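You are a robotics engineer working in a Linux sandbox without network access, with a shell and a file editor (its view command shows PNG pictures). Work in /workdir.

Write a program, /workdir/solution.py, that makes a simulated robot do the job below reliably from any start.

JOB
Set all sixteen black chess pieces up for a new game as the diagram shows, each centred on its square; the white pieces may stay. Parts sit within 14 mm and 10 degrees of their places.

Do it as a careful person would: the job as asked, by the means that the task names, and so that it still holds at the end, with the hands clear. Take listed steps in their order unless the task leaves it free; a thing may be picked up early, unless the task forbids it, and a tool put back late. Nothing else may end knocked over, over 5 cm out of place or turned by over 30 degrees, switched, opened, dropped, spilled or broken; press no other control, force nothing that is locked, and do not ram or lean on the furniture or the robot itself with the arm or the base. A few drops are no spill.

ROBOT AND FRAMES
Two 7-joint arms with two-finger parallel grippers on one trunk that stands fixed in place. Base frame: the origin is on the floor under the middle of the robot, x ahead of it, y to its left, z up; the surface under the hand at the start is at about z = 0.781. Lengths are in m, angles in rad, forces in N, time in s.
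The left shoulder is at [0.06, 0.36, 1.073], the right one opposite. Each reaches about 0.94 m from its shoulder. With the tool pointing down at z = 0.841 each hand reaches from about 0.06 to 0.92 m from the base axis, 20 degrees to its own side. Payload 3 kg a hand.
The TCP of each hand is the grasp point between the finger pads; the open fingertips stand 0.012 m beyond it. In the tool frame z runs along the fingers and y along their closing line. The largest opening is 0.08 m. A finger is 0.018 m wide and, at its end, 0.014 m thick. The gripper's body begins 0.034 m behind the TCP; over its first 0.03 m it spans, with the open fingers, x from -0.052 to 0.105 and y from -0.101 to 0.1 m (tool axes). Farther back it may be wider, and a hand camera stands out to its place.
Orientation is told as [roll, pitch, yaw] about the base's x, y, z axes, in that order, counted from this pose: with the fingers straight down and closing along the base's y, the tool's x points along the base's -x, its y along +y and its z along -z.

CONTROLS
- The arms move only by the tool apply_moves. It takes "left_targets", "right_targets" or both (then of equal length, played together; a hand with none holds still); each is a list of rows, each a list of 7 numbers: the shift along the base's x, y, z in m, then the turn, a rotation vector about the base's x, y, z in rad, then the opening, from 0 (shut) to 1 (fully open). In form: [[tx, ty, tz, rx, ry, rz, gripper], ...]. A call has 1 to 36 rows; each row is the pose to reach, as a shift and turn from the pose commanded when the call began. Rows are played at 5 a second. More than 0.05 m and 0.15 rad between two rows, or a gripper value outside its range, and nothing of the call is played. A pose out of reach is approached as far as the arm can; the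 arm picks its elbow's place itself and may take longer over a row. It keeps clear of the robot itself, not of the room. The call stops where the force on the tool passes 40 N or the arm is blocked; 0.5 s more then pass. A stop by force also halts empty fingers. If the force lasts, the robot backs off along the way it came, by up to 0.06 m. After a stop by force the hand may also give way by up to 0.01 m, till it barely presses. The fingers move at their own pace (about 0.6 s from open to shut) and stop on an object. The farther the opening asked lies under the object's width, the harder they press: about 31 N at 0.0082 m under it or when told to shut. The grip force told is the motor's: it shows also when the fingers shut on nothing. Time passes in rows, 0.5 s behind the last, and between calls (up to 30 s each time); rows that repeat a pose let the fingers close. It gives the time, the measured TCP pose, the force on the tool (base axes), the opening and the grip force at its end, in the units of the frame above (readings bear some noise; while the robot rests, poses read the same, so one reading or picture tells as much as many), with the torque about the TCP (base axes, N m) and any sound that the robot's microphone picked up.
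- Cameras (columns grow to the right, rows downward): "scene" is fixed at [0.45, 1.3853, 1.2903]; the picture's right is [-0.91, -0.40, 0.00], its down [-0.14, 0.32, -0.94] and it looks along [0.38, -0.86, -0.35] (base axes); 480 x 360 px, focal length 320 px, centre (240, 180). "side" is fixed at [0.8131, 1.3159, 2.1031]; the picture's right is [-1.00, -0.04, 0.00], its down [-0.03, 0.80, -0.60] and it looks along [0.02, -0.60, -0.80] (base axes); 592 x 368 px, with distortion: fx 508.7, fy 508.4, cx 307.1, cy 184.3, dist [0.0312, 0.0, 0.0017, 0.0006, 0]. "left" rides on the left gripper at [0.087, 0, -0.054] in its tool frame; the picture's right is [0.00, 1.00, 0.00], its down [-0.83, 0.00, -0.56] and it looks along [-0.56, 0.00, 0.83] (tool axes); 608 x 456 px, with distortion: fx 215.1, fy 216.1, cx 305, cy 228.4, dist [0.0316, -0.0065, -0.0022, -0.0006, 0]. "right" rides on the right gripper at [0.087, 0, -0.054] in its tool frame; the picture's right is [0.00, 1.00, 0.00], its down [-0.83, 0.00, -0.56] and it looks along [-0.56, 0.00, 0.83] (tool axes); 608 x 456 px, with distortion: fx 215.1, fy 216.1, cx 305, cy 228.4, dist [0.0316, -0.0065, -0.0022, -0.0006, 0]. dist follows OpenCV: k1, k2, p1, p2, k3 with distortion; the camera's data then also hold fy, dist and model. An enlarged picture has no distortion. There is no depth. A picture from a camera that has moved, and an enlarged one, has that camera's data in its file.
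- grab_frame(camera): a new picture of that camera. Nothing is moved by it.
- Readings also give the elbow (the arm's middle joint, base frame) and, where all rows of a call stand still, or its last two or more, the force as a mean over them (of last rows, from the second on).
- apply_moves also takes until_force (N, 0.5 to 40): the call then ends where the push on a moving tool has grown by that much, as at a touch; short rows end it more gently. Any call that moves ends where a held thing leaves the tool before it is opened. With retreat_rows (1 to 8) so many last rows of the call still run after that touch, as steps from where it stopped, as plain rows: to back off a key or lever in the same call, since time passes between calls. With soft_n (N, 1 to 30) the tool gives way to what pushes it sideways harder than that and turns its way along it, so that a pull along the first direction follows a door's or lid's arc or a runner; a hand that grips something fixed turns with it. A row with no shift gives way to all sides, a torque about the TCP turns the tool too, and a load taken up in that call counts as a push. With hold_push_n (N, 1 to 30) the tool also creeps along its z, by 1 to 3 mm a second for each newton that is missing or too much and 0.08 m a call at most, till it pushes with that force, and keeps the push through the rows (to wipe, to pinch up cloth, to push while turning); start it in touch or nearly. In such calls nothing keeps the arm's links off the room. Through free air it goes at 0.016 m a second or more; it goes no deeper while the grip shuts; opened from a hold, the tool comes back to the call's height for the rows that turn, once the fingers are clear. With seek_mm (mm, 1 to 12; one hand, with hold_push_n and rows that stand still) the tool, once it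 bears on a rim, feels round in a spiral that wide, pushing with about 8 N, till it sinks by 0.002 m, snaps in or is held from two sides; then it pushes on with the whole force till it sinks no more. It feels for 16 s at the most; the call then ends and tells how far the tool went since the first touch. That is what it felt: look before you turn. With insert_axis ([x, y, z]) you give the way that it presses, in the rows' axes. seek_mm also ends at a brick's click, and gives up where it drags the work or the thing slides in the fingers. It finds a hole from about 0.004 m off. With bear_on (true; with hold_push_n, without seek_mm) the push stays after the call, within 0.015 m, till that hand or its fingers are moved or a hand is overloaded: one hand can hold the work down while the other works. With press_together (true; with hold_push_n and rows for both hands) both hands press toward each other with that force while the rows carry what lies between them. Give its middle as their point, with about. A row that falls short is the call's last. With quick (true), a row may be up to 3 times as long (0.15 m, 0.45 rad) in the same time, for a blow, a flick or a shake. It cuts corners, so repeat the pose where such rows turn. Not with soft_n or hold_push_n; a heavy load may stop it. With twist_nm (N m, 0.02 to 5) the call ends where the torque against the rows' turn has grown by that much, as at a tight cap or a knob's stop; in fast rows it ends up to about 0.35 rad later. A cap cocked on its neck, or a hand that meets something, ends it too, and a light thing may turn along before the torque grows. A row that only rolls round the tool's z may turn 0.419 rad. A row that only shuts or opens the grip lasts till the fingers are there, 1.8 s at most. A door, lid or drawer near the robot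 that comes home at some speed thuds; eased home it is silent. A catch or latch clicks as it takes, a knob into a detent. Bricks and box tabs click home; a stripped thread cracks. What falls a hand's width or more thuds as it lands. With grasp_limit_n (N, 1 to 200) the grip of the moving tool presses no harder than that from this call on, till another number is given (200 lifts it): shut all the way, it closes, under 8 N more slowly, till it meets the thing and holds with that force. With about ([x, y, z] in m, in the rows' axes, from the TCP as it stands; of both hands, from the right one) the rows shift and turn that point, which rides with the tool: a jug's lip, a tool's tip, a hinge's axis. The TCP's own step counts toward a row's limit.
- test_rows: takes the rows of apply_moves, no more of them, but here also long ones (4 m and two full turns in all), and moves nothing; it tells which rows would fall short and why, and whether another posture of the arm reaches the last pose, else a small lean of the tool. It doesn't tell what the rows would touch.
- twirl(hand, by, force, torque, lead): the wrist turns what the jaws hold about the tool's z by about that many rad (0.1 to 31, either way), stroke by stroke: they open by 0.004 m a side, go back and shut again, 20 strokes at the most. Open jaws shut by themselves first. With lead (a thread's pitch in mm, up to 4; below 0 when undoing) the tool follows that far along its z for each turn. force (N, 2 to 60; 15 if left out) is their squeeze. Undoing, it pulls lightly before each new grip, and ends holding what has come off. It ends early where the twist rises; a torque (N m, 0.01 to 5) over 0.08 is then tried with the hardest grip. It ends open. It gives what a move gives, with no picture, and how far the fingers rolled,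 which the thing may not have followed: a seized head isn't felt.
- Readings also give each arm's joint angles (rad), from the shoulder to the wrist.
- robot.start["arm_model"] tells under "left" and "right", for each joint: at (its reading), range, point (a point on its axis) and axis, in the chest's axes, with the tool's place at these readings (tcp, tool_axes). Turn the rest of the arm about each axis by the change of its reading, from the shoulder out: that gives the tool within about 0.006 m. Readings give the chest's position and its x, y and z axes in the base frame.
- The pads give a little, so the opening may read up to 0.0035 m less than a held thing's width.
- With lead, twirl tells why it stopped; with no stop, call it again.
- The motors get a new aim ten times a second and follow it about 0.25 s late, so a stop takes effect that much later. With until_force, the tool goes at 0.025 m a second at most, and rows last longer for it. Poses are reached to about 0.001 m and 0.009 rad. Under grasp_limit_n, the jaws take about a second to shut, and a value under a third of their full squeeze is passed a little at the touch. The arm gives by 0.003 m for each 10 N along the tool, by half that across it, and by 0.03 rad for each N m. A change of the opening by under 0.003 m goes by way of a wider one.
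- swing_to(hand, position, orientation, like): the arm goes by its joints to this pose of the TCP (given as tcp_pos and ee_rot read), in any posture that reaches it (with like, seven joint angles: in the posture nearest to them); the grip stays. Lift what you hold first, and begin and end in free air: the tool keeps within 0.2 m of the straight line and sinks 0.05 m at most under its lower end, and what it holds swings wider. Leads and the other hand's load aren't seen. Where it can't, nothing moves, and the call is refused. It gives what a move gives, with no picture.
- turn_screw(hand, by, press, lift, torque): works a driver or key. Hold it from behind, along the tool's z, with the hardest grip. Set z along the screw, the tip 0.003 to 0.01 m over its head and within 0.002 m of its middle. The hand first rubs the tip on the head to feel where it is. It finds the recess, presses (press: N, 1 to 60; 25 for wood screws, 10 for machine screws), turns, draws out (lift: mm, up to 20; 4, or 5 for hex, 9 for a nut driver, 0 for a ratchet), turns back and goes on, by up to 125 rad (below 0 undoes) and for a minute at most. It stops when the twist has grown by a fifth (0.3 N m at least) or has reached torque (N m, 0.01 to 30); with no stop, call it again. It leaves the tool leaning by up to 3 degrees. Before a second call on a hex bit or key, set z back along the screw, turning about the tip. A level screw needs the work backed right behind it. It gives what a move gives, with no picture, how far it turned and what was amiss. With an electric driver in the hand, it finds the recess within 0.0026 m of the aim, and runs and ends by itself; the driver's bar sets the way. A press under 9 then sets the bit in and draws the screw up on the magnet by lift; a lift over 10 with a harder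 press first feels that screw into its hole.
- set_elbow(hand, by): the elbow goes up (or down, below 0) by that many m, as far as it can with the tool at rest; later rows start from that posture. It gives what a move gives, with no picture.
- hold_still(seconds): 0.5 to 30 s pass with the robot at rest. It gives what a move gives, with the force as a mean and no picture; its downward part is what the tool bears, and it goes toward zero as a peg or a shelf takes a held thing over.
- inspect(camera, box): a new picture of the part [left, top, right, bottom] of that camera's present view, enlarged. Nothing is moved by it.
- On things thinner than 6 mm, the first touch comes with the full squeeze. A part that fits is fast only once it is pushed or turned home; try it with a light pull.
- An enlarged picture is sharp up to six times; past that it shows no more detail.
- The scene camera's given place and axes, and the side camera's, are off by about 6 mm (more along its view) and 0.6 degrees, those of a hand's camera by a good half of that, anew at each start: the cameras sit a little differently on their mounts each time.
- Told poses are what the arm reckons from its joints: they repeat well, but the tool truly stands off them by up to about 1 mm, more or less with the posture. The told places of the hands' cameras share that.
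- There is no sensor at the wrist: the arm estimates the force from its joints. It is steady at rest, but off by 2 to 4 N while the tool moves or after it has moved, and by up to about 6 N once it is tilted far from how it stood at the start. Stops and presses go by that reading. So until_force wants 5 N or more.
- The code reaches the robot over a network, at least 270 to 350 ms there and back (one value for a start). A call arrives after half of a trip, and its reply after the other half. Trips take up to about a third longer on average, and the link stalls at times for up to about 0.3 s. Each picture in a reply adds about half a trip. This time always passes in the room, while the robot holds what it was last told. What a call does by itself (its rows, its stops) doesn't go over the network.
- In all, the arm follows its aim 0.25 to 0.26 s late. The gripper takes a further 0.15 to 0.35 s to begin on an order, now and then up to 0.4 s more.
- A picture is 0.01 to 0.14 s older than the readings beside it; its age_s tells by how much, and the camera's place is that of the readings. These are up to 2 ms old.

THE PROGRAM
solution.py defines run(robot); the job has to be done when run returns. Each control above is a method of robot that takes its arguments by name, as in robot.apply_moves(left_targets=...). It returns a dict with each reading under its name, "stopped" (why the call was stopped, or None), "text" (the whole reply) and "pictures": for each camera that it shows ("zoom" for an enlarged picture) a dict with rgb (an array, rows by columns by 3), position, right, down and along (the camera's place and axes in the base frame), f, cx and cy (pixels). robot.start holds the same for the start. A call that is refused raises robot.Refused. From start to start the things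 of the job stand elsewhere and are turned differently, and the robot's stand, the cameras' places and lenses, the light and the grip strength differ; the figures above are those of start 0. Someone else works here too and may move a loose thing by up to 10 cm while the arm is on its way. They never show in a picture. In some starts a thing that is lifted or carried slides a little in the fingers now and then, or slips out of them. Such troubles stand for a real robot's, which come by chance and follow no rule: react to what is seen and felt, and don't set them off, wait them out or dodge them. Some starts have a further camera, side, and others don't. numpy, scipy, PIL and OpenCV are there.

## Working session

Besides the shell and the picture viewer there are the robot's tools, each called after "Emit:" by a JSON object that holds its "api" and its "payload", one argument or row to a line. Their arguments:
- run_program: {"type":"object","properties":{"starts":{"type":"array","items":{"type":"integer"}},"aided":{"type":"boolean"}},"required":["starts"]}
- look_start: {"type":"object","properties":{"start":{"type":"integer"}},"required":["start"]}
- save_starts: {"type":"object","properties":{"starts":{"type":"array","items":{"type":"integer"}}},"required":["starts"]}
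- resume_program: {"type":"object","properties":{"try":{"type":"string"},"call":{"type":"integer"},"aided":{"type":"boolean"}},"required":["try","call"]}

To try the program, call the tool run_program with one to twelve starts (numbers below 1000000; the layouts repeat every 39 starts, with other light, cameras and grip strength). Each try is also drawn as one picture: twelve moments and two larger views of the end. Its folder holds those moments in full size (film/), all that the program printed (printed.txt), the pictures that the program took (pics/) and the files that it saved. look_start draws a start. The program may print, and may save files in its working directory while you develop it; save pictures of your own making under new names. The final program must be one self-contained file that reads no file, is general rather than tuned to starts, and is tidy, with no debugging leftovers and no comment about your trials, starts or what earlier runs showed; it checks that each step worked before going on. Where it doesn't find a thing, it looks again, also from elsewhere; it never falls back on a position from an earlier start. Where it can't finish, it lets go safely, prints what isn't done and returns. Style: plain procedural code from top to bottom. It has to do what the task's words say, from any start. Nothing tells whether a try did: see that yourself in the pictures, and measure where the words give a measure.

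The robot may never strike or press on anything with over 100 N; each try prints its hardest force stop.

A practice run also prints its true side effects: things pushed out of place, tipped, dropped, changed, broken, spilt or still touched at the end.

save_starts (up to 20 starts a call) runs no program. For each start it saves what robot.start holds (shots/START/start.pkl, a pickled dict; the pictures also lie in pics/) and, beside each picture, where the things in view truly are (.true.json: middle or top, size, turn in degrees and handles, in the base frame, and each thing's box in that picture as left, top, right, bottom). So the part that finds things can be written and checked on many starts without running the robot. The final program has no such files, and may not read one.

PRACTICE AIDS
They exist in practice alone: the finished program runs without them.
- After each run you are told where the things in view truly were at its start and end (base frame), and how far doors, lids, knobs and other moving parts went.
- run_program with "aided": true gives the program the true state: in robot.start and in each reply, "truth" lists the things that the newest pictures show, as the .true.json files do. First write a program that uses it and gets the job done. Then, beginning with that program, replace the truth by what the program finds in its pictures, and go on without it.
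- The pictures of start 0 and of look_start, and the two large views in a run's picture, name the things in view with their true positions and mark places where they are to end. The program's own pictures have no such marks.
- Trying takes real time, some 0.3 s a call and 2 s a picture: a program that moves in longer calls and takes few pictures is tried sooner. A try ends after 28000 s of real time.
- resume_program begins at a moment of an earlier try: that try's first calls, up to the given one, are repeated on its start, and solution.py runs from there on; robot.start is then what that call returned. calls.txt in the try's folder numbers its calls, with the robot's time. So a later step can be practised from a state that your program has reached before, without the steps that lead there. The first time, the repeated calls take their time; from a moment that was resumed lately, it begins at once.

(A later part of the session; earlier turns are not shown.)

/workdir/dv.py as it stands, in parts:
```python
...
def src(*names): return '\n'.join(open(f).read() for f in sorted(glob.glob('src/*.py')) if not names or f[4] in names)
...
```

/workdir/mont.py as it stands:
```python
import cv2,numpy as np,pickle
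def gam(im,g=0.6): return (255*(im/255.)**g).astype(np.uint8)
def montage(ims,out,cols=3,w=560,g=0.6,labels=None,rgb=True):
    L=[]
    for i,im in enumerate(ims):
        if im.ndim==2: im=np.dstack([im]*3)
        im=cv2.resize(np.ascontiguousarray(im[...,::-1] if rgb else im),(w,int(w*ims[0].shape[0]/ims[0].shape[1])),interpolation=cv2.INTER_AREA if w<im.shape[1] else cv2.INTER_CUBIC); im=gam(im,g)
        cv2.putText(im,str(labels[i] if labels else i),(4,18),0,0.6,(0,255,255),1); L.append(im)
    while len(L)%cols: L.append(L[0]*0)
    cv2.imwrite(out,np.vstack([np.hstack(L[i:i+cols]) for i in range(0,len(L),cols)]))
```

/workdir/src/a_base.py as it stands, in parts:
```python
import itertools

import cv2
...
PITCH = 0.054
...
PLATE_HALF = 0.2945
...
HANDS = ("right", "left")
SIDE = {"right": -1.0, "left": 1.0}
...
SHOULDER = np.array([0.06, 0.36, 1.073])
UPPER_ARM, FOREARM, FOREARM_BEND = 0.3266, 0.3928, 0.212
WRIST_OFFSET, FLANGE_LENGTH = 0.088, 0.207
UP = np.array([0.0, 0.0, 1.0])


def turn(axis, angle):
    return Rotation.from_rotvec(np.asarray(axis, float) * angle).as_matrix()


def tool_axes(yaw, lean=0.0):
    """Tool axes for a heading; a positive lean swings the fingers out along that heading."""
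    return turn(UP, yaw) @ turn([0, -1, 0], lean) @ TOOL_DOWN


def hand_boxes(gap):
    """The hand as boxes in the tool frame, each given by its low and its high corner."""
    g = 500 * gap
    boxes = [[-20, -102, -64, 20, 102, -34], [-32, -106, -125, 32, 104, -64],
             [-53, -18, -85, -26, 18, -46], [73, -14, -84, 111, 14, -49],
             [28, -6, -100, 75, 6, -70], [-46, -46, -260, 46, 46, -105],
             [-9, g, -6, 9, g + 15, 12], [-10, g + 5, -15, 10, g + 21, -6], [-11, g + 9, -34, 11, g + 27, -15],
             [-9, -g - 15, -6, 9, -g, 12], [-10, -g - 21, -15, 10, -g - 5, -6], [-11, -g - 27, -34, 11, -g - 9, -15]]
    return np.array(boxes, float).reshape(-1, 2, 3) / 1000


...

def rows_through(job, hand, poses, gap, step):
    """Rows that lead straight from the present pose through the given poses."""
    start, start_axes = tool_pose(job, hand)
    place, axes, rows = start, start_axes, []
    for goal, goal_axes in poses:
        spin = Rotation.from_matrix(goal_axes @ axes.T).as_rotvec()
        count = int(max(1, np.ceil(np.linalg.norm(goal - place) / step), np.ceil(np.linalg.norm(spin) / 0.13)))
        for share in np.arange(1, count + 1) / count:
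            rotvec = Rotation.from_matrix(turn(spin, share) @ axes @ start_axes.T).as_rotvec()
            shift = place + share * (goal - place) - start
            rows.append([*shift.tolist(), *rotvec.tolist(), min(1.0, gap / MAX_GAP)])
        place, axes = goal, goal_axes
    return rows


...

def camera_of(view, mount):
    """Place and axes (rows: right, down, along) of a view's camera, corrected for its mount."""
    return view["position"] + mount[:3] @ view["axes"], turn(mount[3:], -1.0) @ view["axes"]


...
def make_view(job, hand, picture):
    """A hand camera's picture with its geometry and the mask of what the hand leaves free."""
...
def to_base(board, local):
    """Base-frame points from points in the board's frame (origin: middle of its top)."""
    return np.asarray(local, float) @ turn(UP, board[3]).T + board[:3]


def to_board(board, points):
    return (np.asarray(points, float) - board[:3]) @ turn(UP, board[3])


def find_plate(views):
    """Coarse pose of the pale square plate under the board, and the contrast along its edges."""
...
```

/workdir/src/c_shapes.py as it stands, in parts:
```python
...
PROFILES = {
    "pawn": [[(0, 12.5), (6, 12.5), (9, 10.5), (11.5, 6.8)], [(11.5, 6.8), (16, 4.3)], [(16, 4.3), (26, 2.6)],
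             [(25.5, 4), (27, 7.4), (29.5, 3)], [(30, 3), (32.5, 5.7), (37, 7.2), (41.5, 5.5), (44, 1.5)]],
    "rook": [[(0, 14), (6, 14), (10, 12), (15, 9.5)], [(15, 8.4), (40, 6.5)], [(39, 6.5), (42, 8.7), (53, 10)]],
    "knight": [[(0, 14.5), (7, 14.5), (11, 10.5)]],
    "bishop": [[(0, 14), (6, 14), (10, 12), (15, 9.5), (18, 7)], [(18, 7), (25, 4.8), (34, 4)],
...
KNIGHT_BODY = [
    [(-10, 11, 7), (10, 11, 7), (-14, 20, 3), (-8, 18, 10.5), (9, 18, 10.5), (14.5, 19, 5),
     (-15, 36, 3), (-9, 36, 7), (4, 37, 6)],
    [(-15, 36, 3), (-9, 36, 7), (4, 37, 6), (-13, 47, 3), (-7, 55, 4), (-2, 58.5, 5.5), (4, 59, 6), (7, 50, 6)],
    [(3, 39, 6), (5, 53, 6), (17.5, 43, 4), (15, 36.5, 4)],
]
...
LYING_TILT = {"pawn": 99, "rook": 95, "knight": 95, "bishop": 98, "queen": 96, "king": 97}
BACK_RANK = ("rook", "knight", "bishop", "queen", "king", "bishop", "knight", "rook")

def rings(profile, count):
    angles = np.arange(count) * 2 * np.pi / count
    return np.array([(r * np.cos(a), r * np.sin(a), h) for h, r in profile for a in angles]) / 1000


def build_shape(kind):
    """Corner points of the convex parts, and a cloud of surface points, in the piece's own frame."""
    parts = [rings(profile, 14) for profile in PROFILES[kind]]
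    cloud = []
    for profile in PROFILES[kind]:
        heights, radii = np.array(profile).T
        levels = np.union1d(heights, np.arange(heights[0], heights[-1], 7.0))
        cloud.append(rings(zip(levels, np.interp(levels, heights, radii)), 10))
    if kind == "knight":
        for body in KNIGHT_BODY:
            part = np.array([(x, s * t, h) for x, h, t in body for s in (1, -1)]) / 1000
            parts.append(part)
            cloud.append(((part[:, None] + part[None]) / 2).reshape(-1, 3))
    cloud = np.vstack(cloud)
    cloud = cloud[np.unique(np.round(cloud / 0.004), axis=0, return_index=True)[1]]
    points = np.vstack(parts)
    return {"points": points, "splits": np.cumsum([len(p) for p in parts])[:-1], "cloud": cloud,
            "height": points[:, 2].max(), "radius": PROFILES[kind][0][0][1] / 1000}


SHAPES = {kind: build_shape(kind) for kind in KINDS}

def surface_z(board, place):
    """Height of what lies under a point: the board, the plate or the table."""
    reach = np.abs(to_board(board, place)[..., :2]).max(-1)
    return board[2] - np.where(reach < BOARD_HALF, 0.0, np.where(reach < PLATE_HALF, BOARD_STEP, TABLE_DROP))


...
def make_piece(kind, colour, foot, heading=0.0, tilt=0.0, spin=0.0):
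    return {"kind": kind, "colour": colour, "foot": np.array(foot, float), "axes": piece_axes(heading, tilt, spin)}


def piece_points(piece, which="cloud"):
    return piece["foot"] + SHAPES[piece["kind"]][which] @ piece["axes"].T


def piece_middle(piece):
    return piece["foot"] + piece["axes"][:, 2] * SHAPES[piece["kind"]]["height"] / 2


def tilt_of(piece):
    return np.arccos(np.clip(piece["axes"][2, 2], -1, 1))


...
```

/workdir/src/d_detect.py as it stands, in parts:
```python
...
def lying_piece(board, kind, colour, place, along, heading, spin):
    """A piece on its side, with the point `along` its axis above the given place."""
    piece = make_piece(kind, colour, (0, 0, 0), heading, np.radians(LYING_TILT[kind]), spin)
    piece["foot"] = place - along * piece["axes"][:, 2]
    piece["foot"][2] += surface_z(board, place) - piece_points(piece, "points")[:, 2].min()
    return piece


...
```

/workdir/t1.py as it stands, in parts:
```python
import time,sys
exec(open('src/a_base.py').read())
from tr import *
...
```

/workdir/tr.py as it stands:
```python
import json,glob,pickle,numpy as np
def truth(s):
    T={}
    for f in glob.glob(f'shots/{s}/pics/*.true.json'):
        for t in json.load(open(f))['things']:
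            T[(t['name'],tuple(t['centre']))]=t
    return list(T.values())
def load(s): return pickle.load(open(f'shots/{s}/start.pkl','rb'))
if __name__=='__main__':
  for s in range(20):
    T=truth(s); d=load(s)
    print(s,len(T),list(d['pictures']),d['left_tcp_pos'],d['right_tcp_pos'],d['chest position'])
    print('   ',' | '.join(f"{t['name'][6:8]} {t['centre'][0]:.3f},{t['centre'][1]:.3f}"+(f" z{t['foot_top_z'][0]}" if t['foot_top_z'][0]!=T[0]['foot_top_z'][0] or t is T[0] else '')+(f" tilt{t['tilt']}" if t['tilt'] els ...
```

View /workdir/v/top.png

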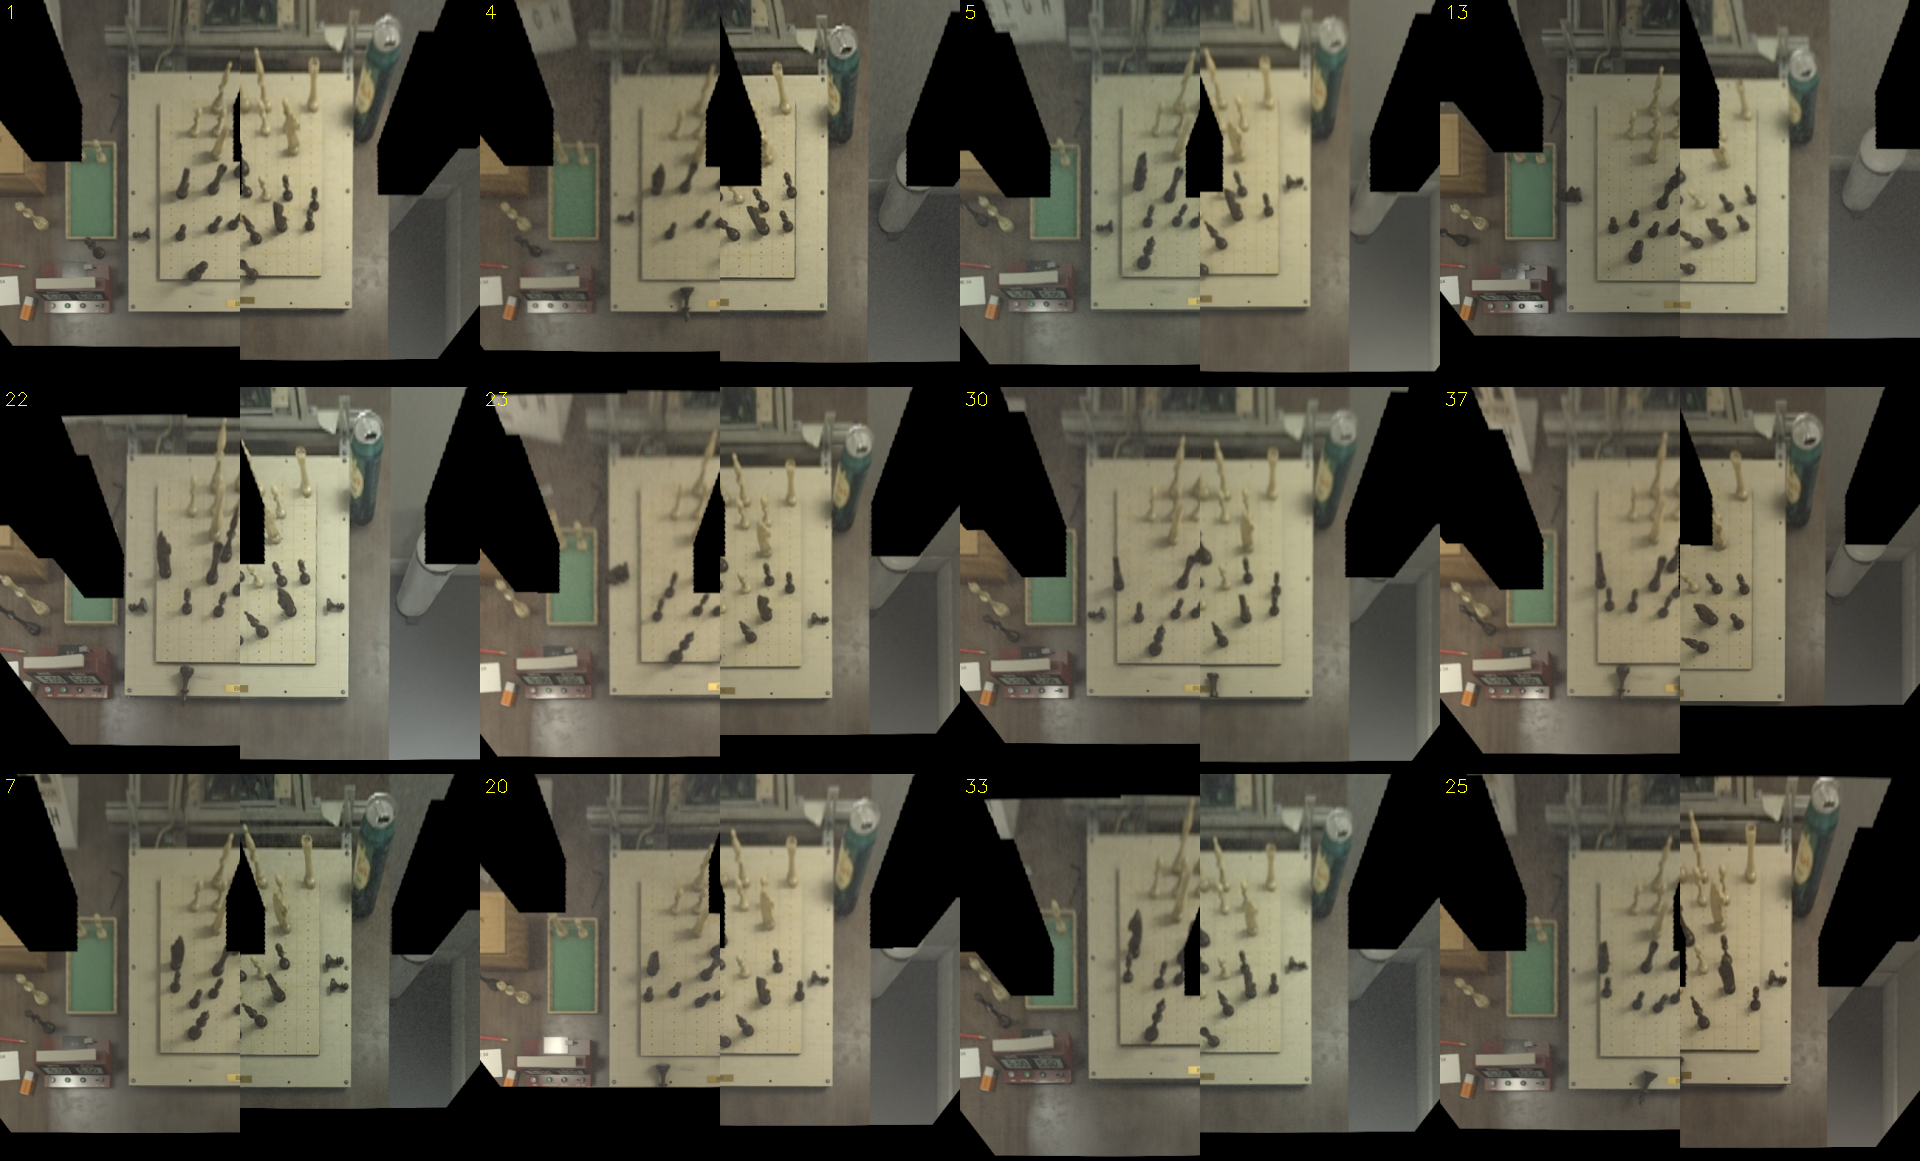

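```bash
cd /workdir; python - <<'EOF'
s=open('src/a_base.py').read()
a=s.index('def tool_axes'); b=s.index('def hand_boxes')
s=s[:a]+'''def wrapped(angle):
    return (angle + np.pi) % (2 * np.pi) - np.pi


def tool_axes(yaw, lean):
    """Tool axes for a heading; a positive lean swings the fingers out along that heading."""
    yaw, lean = np.broadcast_arrays(yaw, lean)
    cy, sy, cl, sl = np.cos(yaw), np.sin(yaw), np.cos(lean), np.sin(lean)
    return np.stack([-cl * cy, -sy, sl * cy, -cl * sy, cy, sl * sy, -sl, 0 * sl, -cl], -1).reshape(*yaw.shape, 3, 3)


'''+s[b:]
a=s.index('def rows_through'); b=s.index('def camera_of')
s=s[:a]+s[b:]
s=s.replace('import itertools\n','import functools\nimport itertools\n')
open('src/a_base.py','w').write(s)
EOF
cat > src/e_arm.py <<'EOF'


def unit(vectors):
    return vectors / np.maximum(np.linalg.norm(vectors, axis=-1, keepdims=True), 1e-9)


def dot(a, b):
    return (a * b).sum(-1)


def across(vectors, directions):
    return unit(vectors - dot(vectors, directions)[..., None] * directions)


def bearing(hand, place):
    return np.arctan2(place[..., 1] - SIDE[hand] * SHOULDER[1], place[..., 0] - SHOULDER[0])


def arm_posture(hand, poses):
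    """For poses (x, y, z, yaw, lean) with the elbow up: the wrist's place, its reach and the last three joints."""
    shoulder = SHOULDER * (1, SIDE[hand], 1)
    axes = tool_axes(poses[..., 3], poses[..., 4])
    fingers = axes[..., 2]
    flange = poses[..., :3] - FLANGE_LENGTH * fingers
    offset = across(flange - shoulder, fingers)
    for _ in range(6):
        wrist = flange - WRIST_OFFSET * offset
        stretch = np.linalg.norm(wrist - shoulder, axis=-1)
        cosine = (stretch ** 2 + FOREARM ** 2 - UPPER_ARM ** 2) / (2 * stretch * FOREARM)
        dip = (np.arccos(np.clip(cosine, -1, 1)) + FOREARM_BEND)[..., None]
        outward = unit(wrist - shoulder)
        forearm = np.cos(dip) * outward + np.sin(dip) * across(-UP, outward)
        offset = across(forearm, fingers)
    roll = np.arccos(np.clip(dot(unit(np.cross(UP, outward)), unit(np.cross(fingers, forearm)) * -1), -1, 1))
    bend = np.arccos(np.clip(dot(forearm, fingers), -1, 1))
    rough = SIDE[hand] * (poses[..., 3] - bearing(hand, poses))
    twist = np.arctan2(-SIDE[hand] * dot(offset, axes[..., 1]), -dot(offset, axes[..., 0]))
    return wrist, stretch, roll, bend, rough + wrapped(twist - rough)


def ramp(value, easy, limit):
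    """0 up to the easy value, rising to 1 at the limit, and endless past it."""
    share = np.maximum((value - easy) / (limit - easy), 0)
    return np.where(share > 1, np.inf, share ** 2)


def strain(hand, poses, terrain):
    """How awkward poses are for an arm; endless where it can't take them or its wrist would come too low."""
    wrist, stretch, roll, bend, twist = arm_posture(hand, poses)
    room = wrist[..., 2] - look_up(terrain["wide"], wrist[..., 0], wrist[..., 1]) - 0.05 * np.sin(roll)
    return (2 * ramp(stretch, 0.67, 0.712) + ramp(roll, 0.7, 1.7) + 2 * ramp(bend, 0.8, 0.35)
            + ramp(twist, 1.0, 1.85) + ramp(twist, -2.5, -3.4) + ramp(room, 0.11, 0.075))
EOF
sed -i 's/unit(np.cross(fingers, forearm)) \* -1/unit(np.cross(forearm, fingers))/' src/e_arm.py
cat > src/f_plan.py <<'EOF'


def look_up(image, x, y):
    """Values of a height map at base-frame places."""
    u, v = (np.reshape((a - low) / CELL, (-1, np.shape(a)[-1] if np.ndim(a) else 1)).astype(np.float32)
            for a, low in ((y, MAP_CORNER[1]), (x, MAP_CORNER[0])))
    return cv2.remap(image, u, v, cv2.INTER_NEAREST, borderMode=cv2.BORDER_REPLICATE).reshape(np.shape(x))


def disc(radius):
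    return cv2.getStructuringElement(cv2.MORPH_ELLIPSE, (2 * round(radius / CELL) + 1,) * 2)


def bare_ground(board):
    """Height map of the board, the plate and the table, raised where other things stand about."""
    cells = np.stack([*np.mgrid[:MAP_SIZE[0], :MAP_SIZE[1]], np.zeros(MAP_SIZE)], -1) * CELL + (*MAP_CORNER, 0)
    x, y, _ = np.moveaxis(to_board(board, cells), -1, 0)
    beside = np.abs(y) - PLATE_HALF
    zones = [(x > PLATE_HALF - 0.02, 0.4), ((x > 0.09) & (beside > 0.005), 0.11), (x > 0.168, 0.09),
             (beside > 0.06, 0.045), (beside > 0.02, 0.025)]
    ground = np.select([zone for zone, _ in zones], [board[2] + rise for _, rise in zones], surface_z(board, cells))
    return cv2.dilate(ground.astype(np.float32), disc(0.002))


def terrain_without(job, piece):
    """Height maps of all but one piece, grown by each of the margins, and a widely grown one for the wrist."""
    tops = np.zeros(MAP_SIZE, np.float32)
    for other in job["pieces"]:
        if other is not piece:
            points = piece_points(other)
            cells = np.round((points[:, :2] - MAP_CORNER) / CELL).astype(int)
            np.maximum.at(tops, tuple(np.clip(cells, 0, np.array(MAP_SIZE) - 1).T), points[:, 2])
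    maps = [np.maximum(job["ground"], cv2.dilate(tops, disc(margin)) + np.float32(margin)) for margin in MARGINS]
    return {"maps": maps, "wide": cv2.dilate(maps[0], np.ones((65, 65), np.uint8))}


def underside(points):
    """The lowest and outermost of the points over each cell of a coarse grid."""
    points = points[np.argsort(points[:, 2] - 0.3 * np.hypot(points[:, 0], points[:, 1]))]
    cells = np.round(points[:, :2] / 0.005) @ (1000, 1)
    return points[np.unique(cells, return_index=True)[1]].astype(np.float32)


@functools.lru_cache(None)
def hand_underside(gap_mm, lean_degrees):
    """Underside of the hand about its TCP at a heading of zero; all but the fingers get some slack."""
    parts = []
    for index, box in enumerate(hand_boxes(gap_mm / 1000)):
        ticks = [np.linspace(low, high, int((high - low) / 0.004) + 2) for low, high in box.T]
        points = np.stack(np.meshgrid(*ticks), -1).reshape(-1, 3) @ tool_axes(0, np.radians(lean_degrees)).T
        parts.append(points - 0.004 * UP * (index < 6))
    points = underside(np.vstack(parts))
    return points[points[:, 2] < 0.12]


def outline(gap, lean, load=None):
    """Underside of the hand, and of a piece that is given in the tool's frame."""
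    points = hand_underside(round(1000 * gap), round(np.degrees(lean)))
    if load is None:
        return points
    return np.vstack([points, underside(piece_points(load) @ tool_axes(0, lean).T)])


def needed_height(image, points, poses):
    """For each pose, the lowest TCP height at which the points stay above a height map."""
    x, y, _, yaw, _ = poses.astype(np.float32).T[..., None]
    cos, sin = np.cos(yaw), np.sin(yaw)
    heights = look_up(image, x + cos * points[:, 0] - sin * points[:, 1], y + sin * points[:, 0] + cos * points[:, 1])
    return (heights - points[:, 2]).max(1)


def pose_costs(hand, poses, points, terrain):
    """Cost of coming straight down into poses: the arm's strain, and how close the hand gets to things."""
    costs = strain(hand, poses, terrain) + strain(hand, poses + (0, 0, 0.09, 0, 0), terrain)
    usable = np.isfinite(costs)
    if usable.any():
        for image, penalty in zip(terrain["maps"], (np.inf, 2.5, 1.0)):
            blocked = needed_height(image, points, poses[usable]) > poses[usable, 2] + 0.0005
            costs[usable] += np.where(blocked, penalty, 0)
    return costs + (poses[:, 4] / 0.6) ** 2


def in_frame(piece, place, axes):
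    """The piece as seen from a frame, such as the tool's."""
    return dict(piece, foot=(piece["foot"] - place) @ axes, axes=axes.T @ piece["axes"])


def from_frame(load, place, axes):
    return dict(load, foot=place + axes @ load["foot"], axes=axes @ load["axes"])


def frame_of(pose):
    return pose[:3], tool_axes(pose[3], pose[4])


def is_lying(piece):
    return tilt_of(piece) > 0.7


def azimuth(vector):
    return np.arctan2(vector[1], vector[0])


def grip_width(load, reach=0.0):
    """Width of a piece in the tool's frame between the pads, or within some reach of them."""
    points = piece_points(load)
    between = (np.abs(points[:, 0]) < 0.009 + reach) & (points[:, 2] < 0.012 + reach) & (points[:, 2] > -0.008 - 4 * reach)
    return 2 * np.abs(points[between, 1]).max() if between.any() else 0.0


def grip_place(job, piece, lean):
    """Where the TCP goes to take a piece by its head, with the fingertips just clear of the ground."""
    place = piece["foot"] + GRIP_HEIGHT[piece["kind"]][int(is_lying(piece))] * piece["axes"][:, 2]
    floor = surface_z(job["board"], place) + 0.0015 + 0.012 * np.cos(lean) + 0.009 * abs(np.sin(lean))
    return np.array([place[0], place[1], max(place[2], floor)])


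def ways_to_take(job, piece, terrain):
    """The best grip for each hand, lean and (where the piece has one) side: (cost, hand, pose, opening)."""
    ways = []
    if is_lying(piece):
        heading = azimuth(piece["axes"][:, 2])
        choices = [([heading + k * np.pi], np.radians(lean) * (1 if k % 2 else -1))
                   for k in range(-2, 3) for lean in LYING_LEANS]
    elif piece["kind"] == "knight":
        heading = azimuth(piece["axes"][:, 0])
        choices = [([heading + k * np.pi], np.radians(lean)) for k in range(-2, 3) for lean in LEANS]
    else:
        choices = [(YAWS, np.radians(lean)) for lean in LEANS]
    for yaws, lean in choices:
        poses = np.array([(*grip_place(job, piece, lean), 0, lean)] * len(yaws))
        poses[:, 3] = yaws
        opening = grip_width(in_frame(piece, *frame_of(poses[0])), 0.003) + 0.014
        for hand in HANDS:
            costs = pose_costs(hand, poses, outline(opening, lean), terrain) + setbacks(job, hand, poses)
            if np.isfinite(costs.min()):
                ways.append({"hand": hand, "poses": poses, "costs": costs, "opening": opening})
    return sorted(ways, key=lambda way: way["costs"].min())


def setbacks(job, hand, poses):
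    """Extra cost of poses near those that have already gone wrong."""
    costs = np.zeros(len(poses))
    for other_hand, pose in job["failures"]:
        costs += 3.0 * (other_hand == hand) * (np.abs(poses - pose) < (0.015, 0.015, 0.03, 0.4, 0.12)).all(1)
    return costs


def resting_poses(board, load, spot, yaws, lean):
    """Poses that rest a held piece on the ground, with its foot (or, if it lies, its middle) at a spot."""
    level = from_frame(load, np.zeros(3), tool_axes(0, lean))
    anchor = piece_middle(level) if is_lying(level) else level["foot"]
    x = spot[0] - np.cos(yaws) * anchor[0] + np.sin(yaws) * anchor[1]
    y = spot[1] - np.sin(yaws) * anchor[0] - np.cos(yaws) * anchor[1]
    z = surface_z(board, spot) - piece_points(level, "points")[:, 2].min() + 0.0003
    return np.stack(np.broadcast_arrays(x, y, z, yaws, lean), -1)


def upright_lean(load):
    """The lean of the tool at which a held piece stands straight."""
    return np.arctan2(-load["axes"][0, 2], -load["axes"][2, 2])


def best_move(job, piece, ways, spot, terrain, goal):
    """Cheapest way to bring a piece to a spot, to "stand", to stand "square" (a knight facing left) or to "lie"."""
    best = None
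    for way in ways:
        if best and way["costs"].min() > best["cost"]:
            break
        hand, takes = way["hand"], way["poses"]
        load = in_frame(piece, *frame_of(takes[0]))
        leans = [(takes[0, 4], 0.0)]
        if goal != "lie" and is_lying(piece):
            upright = upright_lean(load)
            leans = [(upright - np.sign(upright) * short, 4 * short) for short in (0.0, 0.12, 0.22)]
        yaws = YAWS
        if goal == "square" and piece["kind"] == "knight":
            facing = azimuth(tool_axes(0, leans[0][0]) @ load["axes"][:, 0])
            yaws = job["board"][3] + np.pi / 2 - facing + 2 * np.pi * np.arange(-1, 2)
        for lean, extra in leans:
            if abs(lean) > 1.2:
                continue
            puts = resting_poses(job["board"], load, spot, yaws, lean)
            costs = pose_costs(hand, puts, outline(way["opening"], lean, load), terrain) + setbacks(job, hand, puts)
            costs = way["costs"][:, None] + costs + extra + 0.3 * np.abs(takes[:, 3:4] - puts[:, 3])
            i, j = np.unravel_index(np.argmin(costs), costs.shape)
            if costs[i, j] < (best["cost"] if best else np.inf):
                best = {"cost": costs[i, j], "piece": piece, "hand": hand, "take": takes[i], "put": puts[j],
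                        "opening": way["opening"], "spot": spot, "goal": goal}
    return best


def outcome(move):
    """The piece as a move leaves it."""
    piece = from_frame(in_frame(move["piece"], *frame_of(move["take"])), *frame_of(move["put"]))
    if move["goal"] == "lie":
        return piece
    foot = np.array([*move["spot"][:2], piece_points(piece, "points")[:, 2].min()])
    return make_piece(piece["kind"], piece["colour"], foot, spin=azimuth(piece["axes"][:, 0]))


def carry_route(hand, start, end, gap, load, terrain):
    """The poses of a route between two poses that keeps a held piece low and goes round other pieces."""
    shares = np.linspace(0, 1, 49)
    sideways = unit(np.cross(UP, end[:3] - start[:3]))
    detours = np.array(list(itertools.product(np.arange(-5, 6) * 0.022, repeat=2)))
    bends = np.array([np.interp(shares, (0, 0.25, 0.75, 1), (0, *detour, 0)) for detour in detours])
    routes = np.repeat((start + shares[:, None] * (end - start))[None], len(detours), 0)
    routes[..., :3] += bends[..., None] * sideways
    heights = np.full(len(routes), max(start[2], end[2]))
    for stage in np.array_split(np.arange(len(shares)), 1 + int(abs(end[4] - start[4]) / 0.12)):
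        points = outline(gap, routes[0, stage, 4].mean(), load)
        needed = needed_height(terrain["maps"][-1], points, routes[:, stage].reshape(-1, 5))
        heights = np.maximum(heights, needed.reshape(len(routes), -1).max(1))
    routes[..., 2] = heights[:, None] + CARRY_LIFT
    lengths = np.linalg.norm(np.diff(routes[..., :2], axis=1), axis=2).sum(1)
    costs = 40 * (heights - max(start[2], end[2])) + 4 * lengths + strain(hand, routes, terrain).max(1) / 2
    best = np.argmin(costs)
    return routes[best, [0, 12, 36, 48]], costs[best]


def squares(board):
    """The kind of piece and the place for each square of the first two ranks; the A file is on the robot's left."""
    return [(kind, to_base(board, ((rank - 3.5) * PITCH, (3.5 - file) * PITCH, 0)))
            for rank, kinds in enumerate((BACK_RANK, ["pawn"] * 8)) for file, kind in enumerate(kinds)]


def miss(piece, place):
    return np.linalg.norm(piece["foot"][:2] - place[:2])


def unplaced(job, tolerance):
    """Each black piece that isn't yet standing on a square of its kind, with the square that it is to go to."""
    pieces = [piece for piece in job["pieces"] if piece["colour"] == "black"]
    targets = squares(job["board"])
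    costs = np.array([[1e3 if piece["kind"] != kind else miss(piece, place) ** 2 - (miss(piece, place) < 0.02)
                       for kind, place in targets] for piece in pieces]).reshape(len(pieces), len(targets))
    pairs = [(pieces[i], targets[j][1]) for i, j in zip(*linear_sum_assignment(costs))]
    return [(piece, place) for piece, place in pairs if miss(piece, place) > tolerance or tilt_of(piece) > 0.1]


def room_at(job, piece, spot):
    """How far the nearest other piece is from a spot."""
    return min(np.linalg.norm(piece_points(other, "points")[:, :2] - spot[:2], axis=1).min()
               for other in job["pieces"] if other is not piece)


def spare_spots(job, piece, square, wanted):
    """Free places on the front margin and the near ranks where a piece can wait, the handiest first."""
    xs = (-0.255, *((np.arange(4) - 3.5) * PITCH))
    spots = to_base(job["board"], [(x, y, 0) for x in xs for y in (np.arange(6) - 2.5) * PITCH])
    spots = [spot for spot in spots if room_at(job, piece, spot) > 0.03 and miss(piece, spot) > 0.03
             and all(np.linalg.norm(spot - place) > 0.045 for place in wanted)]
    return sorted(spots, key=lambda spot: miss(piece, spot) + 1.5 * np.linalg.norm(spot - square))


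def cheapest(moves, count):
    """The cheapest of the first few moves that are possible."""
    return min(itertools.islice(filter(None, moves), count), key=lambda move: move["cost"], default=None)


def onward(job, move, terrain, spots, goal):
    """The move, with the cost of a second one that takes the piece on to one of the spots; None if there is none."""
    if move is None:
        return None
    piece = outcome(move)
    ways = ways_to_take(job, piece, terrain)
    second = cheapest((best_move(job, piece, ways, spot, terrain, goal) for spot in spots), 1)
    return second and dict(move, cost=move["cost"] + second["cost"])


def raise_move(job, piece, square, wanted):
    """A move that stands a lying piece up, or else lays it where it can be stood up."""
    terrain = terrain_without(job, piece)
    ways = ways_to_take(job, piece, terrain)
    spots = spare_spots(job, piece, square, wanted)
    if piece["kind"] != "knight" and room_at(job, piece, square) > 0.024:
        spots.insert(0, square)
    move = cheapest((best_move(job, piece, ways, spot, terrain, "stand") for spot in spots), 12)
    if move:
        return move
    ways = [way for way in ways if abs(way["poses"][0, 4]) < 0.3]
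    return cheapest((lay_move(job, piece, ways, spot, terrain) for spot in spots), 8)


def lay_move(job, piece, ways, spot, terrain):
    return None


def next_move(job, tolerance):
    """The next thing to do: stand a piece up, bring one to its square, or else bring one to a spare spot."""
    todo = unplaced(job, tolerance)
    wanted = [square for _, square in todo]
    for piece, square in todo:
        move = is_lying(piece) and raise_move(job, piece, square, wanted)
        if move:
            return move
    moves = []
    for piece, square in todo:
        if not is_lying(piece) and room_at(job, piece, square) > SHAPES[piece["kind"]]["radius"] + 0.006:
            terrain = terrain_without(job, piece)
            move = best_move(job, piece, ways_to_take(job, piece, terrain), square, terrain, "square")
            if move:
                move["cost"] += 2.0 * (piece["kind"] == "pawn")
                moves.append((move, terrain))
    moves = sorted(moves, key=lambda entry: entry[0]["cost"])[:5]
    for move, terrain in moves:
        load = in_frame(move["piece"], *frame_of(move["take"]))
        move["route"], cost = carry_route(move["hand"], move["take"], move["put"], move["opening"], load, terrain)
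        move["cost"] += cost
    move = cheapest((move for move, _ in moves), 5)
    if move and np.isfinite(move["cost"]):
        return move
    for piece, square in sorted(todo, key=lambda pair: min(miss(pair[0], place) for place in wanted)):
        if not is_lying(piece):
            terrain = terrain_without(job, piece)
            ways = ways_to_take(job, piece, terrain)
            moves = (best_move(job, piece, ways, spot, terrain, "stand") for spot in spare_spots(job, piece, square, wanted))
            if room_at(job, piece, square) > SHAPES[piece["kind"]]["radius"] + 0.006:
                moves = (onward(job, move, terrain, [square], "square") for move in moves)
            move = cheapest(moves, 4)
            if move:
                return move
    return None
EOF
python - <<'EOF'
s=open('/workdir/src/c_shapes.py').read()
a=s.index('def build_shape'); b=s.index('SHAPES = ')
s=s[:a]+'''def build_shape(kind):
    """Corner points of the convex parts, and a cloud of surface points, in the piece's own frame."""
    parts = [rings(profile, 14) for profile in PROFILES[kind]]
    cloud = []
    for profile in PROFILES[kind]:
        heights, radii = np.array(profile).T
        levels = np.union1d(heights, np.arange(heights[0], heights[-1], 3.0))
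        cloud.append(rings(zip(levels, np.interp(levels, heights, radii)), 24))
    if kind == "knight":
        for body in KNIGHT_BODY:
            part = np.array([(x, s * t, h) for x, h, t in body for s in (1, -1)]) / 1000
            parts.append(part)
            cloud += [(share * part[:, None] + (1 - share) * part).reshape(-1, 3) for share in (0.1, 0.25, 0.4, 0.5)]
    points = np.vstack(parts)
    return {"points": points, "splits": np.cumsum([len(p) for p in parts])[:-1], "cloud": np.vstack(cloud),
            "height": points[:, 2].max(), "radius": PROFILES[kind][0][0][1] / 1000}


'''+s[b:]
s=s.replace('''BACK_RANK = (''','''# Where a piece is gripped, measured from its foot: when it stands and when it lies.
GRIP_HEIGHT = {"pawn": (0.035, 0.034), "rook": (0.049, 0.048), "knight": (0.050, 0.040),
               "bishop": (0.054, 0.050), "queen": (0.069, 0.066), "king": (0.073, 0.070)}
BACK_RANK = (''')
open('/workdir/src/c_shapes.py','w').write(s)
s=open('/workdir/src/a_base.py').read()
s=s.replace('''UP = np.array([0.0, 0.0, 1.0])
''','''UP = np.array([0.0, 0.0, 1.0])

CELL, MAP_CORNER, MAP_SIZE = 0.002, (0.15, -0.6), (520, 600)
MARGINS = (0.004, 0.007, 0.010)
CARRY_LIFT = 0.010
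YAWS = np.radians(np.arange(-255, 256, 15))
LEANS = (0, 10, -10, 20, -20, 28, -28, 35, -35)
LYING_LEANS = (0, 25, 35, 42, 48)
''')
open('/workdir/src/a_base.py','w').write(s)
EOF
cat > p1.py <<'EOF'
from dv import *
exec(src('a','b','c','d','e','f'))
np.set_printoptions(suppress=True,linewidth=200,precision=3)
WH=[('knight',82,82),('knight',72,-140),('pawn',-27,-82),('pawn',-76,-22),('pawn',135,-134),('pawn',135,134),('pawn',135,-80),('pawn',135,28)]
def setup(s):
    T=truth(s); ys=[t['centre'][1] for t in T]
    from tr import load
    d=load(s); job={'reading':d,'mount':{h:np.zeros(6) for h in HANDS},'failures':[]}
    b=find_plate([make_view(job,h,d['pictures'][h]) for h in HANDS])[1]
    b=np.array([round(b[0]*20)/20,round(b[1]*20)/20,0.791,0]); job['board']=b; job['ground']=bare_ground(b); P=[]
    for t in T:
        k=t['name'][6:]; c=np.array(t['centre'])
        if t['tilt']>30:
            out=np.sign(c[1]-b[1])*np.pi/2 if abs(c[1]-b[1])>0.22 else np.pi
            hd=np.radians(t['yaw'])+(np.pi/2 if k in('king','rook') else np.pi/2)
            if np.cos(hd-out)<0: hd+=np.pi
            if np.cos(hd-out)<0.5: hd=out
            P.append(lying_piece(b,k,'black',c,SHAPES[k]['height']/2,hd,np.pi/2))
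        else: P.append(make_piece(k,'black',[c[0],c[1],surface_z(b,c)],spin=np.radians(t['yaw'])))
    for k,x,y in WH: P.append(make_piece(k,'white',to_base(b,[x/1000,y/1000,0])))
    job['pieces']=P; return job
def show(job,m):
    p=m['piece']; b=job['board']; f=lambda v:(to_board(b,v[:3])[:2]*1000).round().astype(int).tolist()
    return f"{p['kind']:6s} {m['goal']:6s} {m['hand'][0]} {f(m['take'])}->{f(m['put'])} yaw {np.degrees(m['take'][3]):.0f}->{np.degrees(m['put'][3]):.0f} lean {np.degrees(m['take'][4]):.0f}->{np.degrees(m['put'][4]):.0f} open {m['opening']*1000:.0f} cost {m['cost']:.1f}"+(f" lift {1000*(m['route'][0,2]-m['take'][2]):.0f}" if 'route' in m else '')
if __name__=='__main__':
  verbose=len(sys.argv)<4
  for s in map(int,sys.argv[1:]):
    job=setup(s); t=time.time(); M=[]
    for k in range(30):
        m=next_move(job,0.006)
        if not m: break
        if verbose: print('  ',show(job,m))
        M.append(m); job['pieces']=[outcome(m) if p is m['piece'] else p for p in job['pieces']]
    print(s,'moves',len(M),'left',[(p['kind'],is_lying(p)) for p,_ in unplaced(job,0.006)],'lifts',[int(1000*(m['route'][0,2]-m['take'][2])) for m in M if 'route' in m],'maxcost',round(max(m['cost'] for m in M),1),'t',round(time.time()-t))
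EOF
python p1.py 0 2
```

```text
   bishop square l [-108, -77]->[-189, -81] yaw -105->-105 lean 0->0 open 28 cost 0.3 lift 10
   knight square r [-96, -135]->[-189, -135] yaw -8->90 lean -10->-10 open 28 cost 1.1 lift 10
   rook   square l [-207, -37]->[-189, -189] yaw -105->-105 lean 0->0 open 34 cost 1.9 lift 22
   king   square l [-205, 158]->[-189, -27] yaw -45->-45 lean -10->-10 open 32 cost 0.9 lift 10
   knight square l [-20, 213]->[-189, 135] yaw 25->-90 lean -10->-10 open 29 cost 2.4 lift 17
   rook   square l [-28, 92]->[-189, 189] yaw -135->-135 lean 10->10 open 34 cost 1.7 lift 10
   pawn   square l [-97, 28]->[-135, 27] yaw -120->-120 lean 0->0 open 29 cost 2.2 lift 10
   pawn   square l [-77, 92]->[-135, 81] yaw -90->-90 lean 0->0 open 29 cost 2.4 lift 10
   pawn   square r [-80, -200]->[-135, -189] yaw -30->-30 lean 0->0 open 29 cost 2.4 lift 10
   pawn   square l [-70, 201]->[-135, 189] yaw -15->-15 lean -10->-10 open 29 cost 2.5 lift 10
   pawn   square l [-92, 139]->[-135, 135] yaw -45->-45 lean -10->-10 open 29 cost 2.4 lift 11
   pawn   square r [-39, -145]->[-135, -81] yaw -15->-15 lean 0->0 open 29 cost 2.5 lift 10
   pawn   square r [-15, -200]->[-135, -135] yaw -30->-30 lean 0->0 open 29 cost 2.8 lift 12
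   bishop square l [19, 24]->[-189, 81] yaw -60->-120 lean 20->20 open 28 cost 4.1 lift 64
   queen  square l [23, -29]->[-189, 27] yaw -30->-120 lean 20->20 open 32 cost 4.9 lift 64
   pawn   square l [-29, -18]->[-135, -27] yaw -165->0 lean -10->-10 open 29 cost 6.0 lift 45
0 moves 16 left [] lifts [10, 10, 22, 10, 17, 10, 10, 10, 10, 10, 11, 10, 12, 64, 64, 45] maxcost 6.0 t 12
   rook   stand  l [-288, -38]->[-259, -82] yaw -176->-165 lean -42->40 open 34 cost 6.8
   bishop square l [-145, -100]->[-189, -81] yaw -180->-180 lean 0->0 open 28 cost 0.2 lift 10
   king   square r [-181, 125]->[-189, -27] yaw -15->-15 lean 0->0 open 32 cost 0.7 lift 10
   rook   square r [-255, -81]->[-189, -189] yaw 30->30 lean -10->-10 open 34 cost 0.7 lift 20
   knight square r [-78, -143]->[-189, -135] yaw -14->90 lean -10->-10 open 28 cost 1.3 lift 10
   rook   square l [-25, 77]->[-189, 189] yaw -90->-135 lean 10->10 open 34 cost 2.0 lift 29
   pawn   square l [-104, 66]->[-135, 81] yaw -165->-165 lean 0->0 open 29 cost 2.2 lift 10
   pawn   square l [-104, 193]->[-135, 189] yaw -150->-150 lean 10->10 open 29 cost 2.3 lift 10
   pawn   square r [-99, -196]->[-135, -189] yaw 150->150 lean 10->10 open 29 cost 2.3 lift 10
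   pawn   square l [-67, 133]->[-135, 135] yaw -150->-150 lean 0->0 open 29 cost 2.5 lift 12
   pawn   square l [-51, 27]->[-135, 27] yaw -150->-150 lean 0->0 open 29 cost 2.7 lift 12
   pawn   square r [-26, -143]->[-135, -81] yaw 135->165 lean 0->0 open 29 cost 2.8 lift 10
   pawn   square r [-34, -193]->[-135, -135] yaw -30->-30 lean 0->0 open 29 cost 2.8 lift 12
   bishop square l [32, 38]->[-189, 81] yaw -30->-120 lean 20->20 open 28 cost 5.1 lift 64
   pawn   square r [-29, -35]->[-135, -27] yaw 135->60 lean -20->-20 open 29 cost 5.2 lift 50
   queen  square r [31, -24]->[-189, 27] yaw 30->120 lean 20->20 open 31 cost 5.4 lift 64
   knight square l [-37, 186]->[-189, 135] yaw -83->90 lean -20->-20 open 28 cost 5.9 lift 64
2 moves 17 left [] lifts [10, 10, 20, 10, 29, 10, 10, 10, 12, 12, 10, 12, 64, 50, 64, 64] maxcost 6.8 t 16
```

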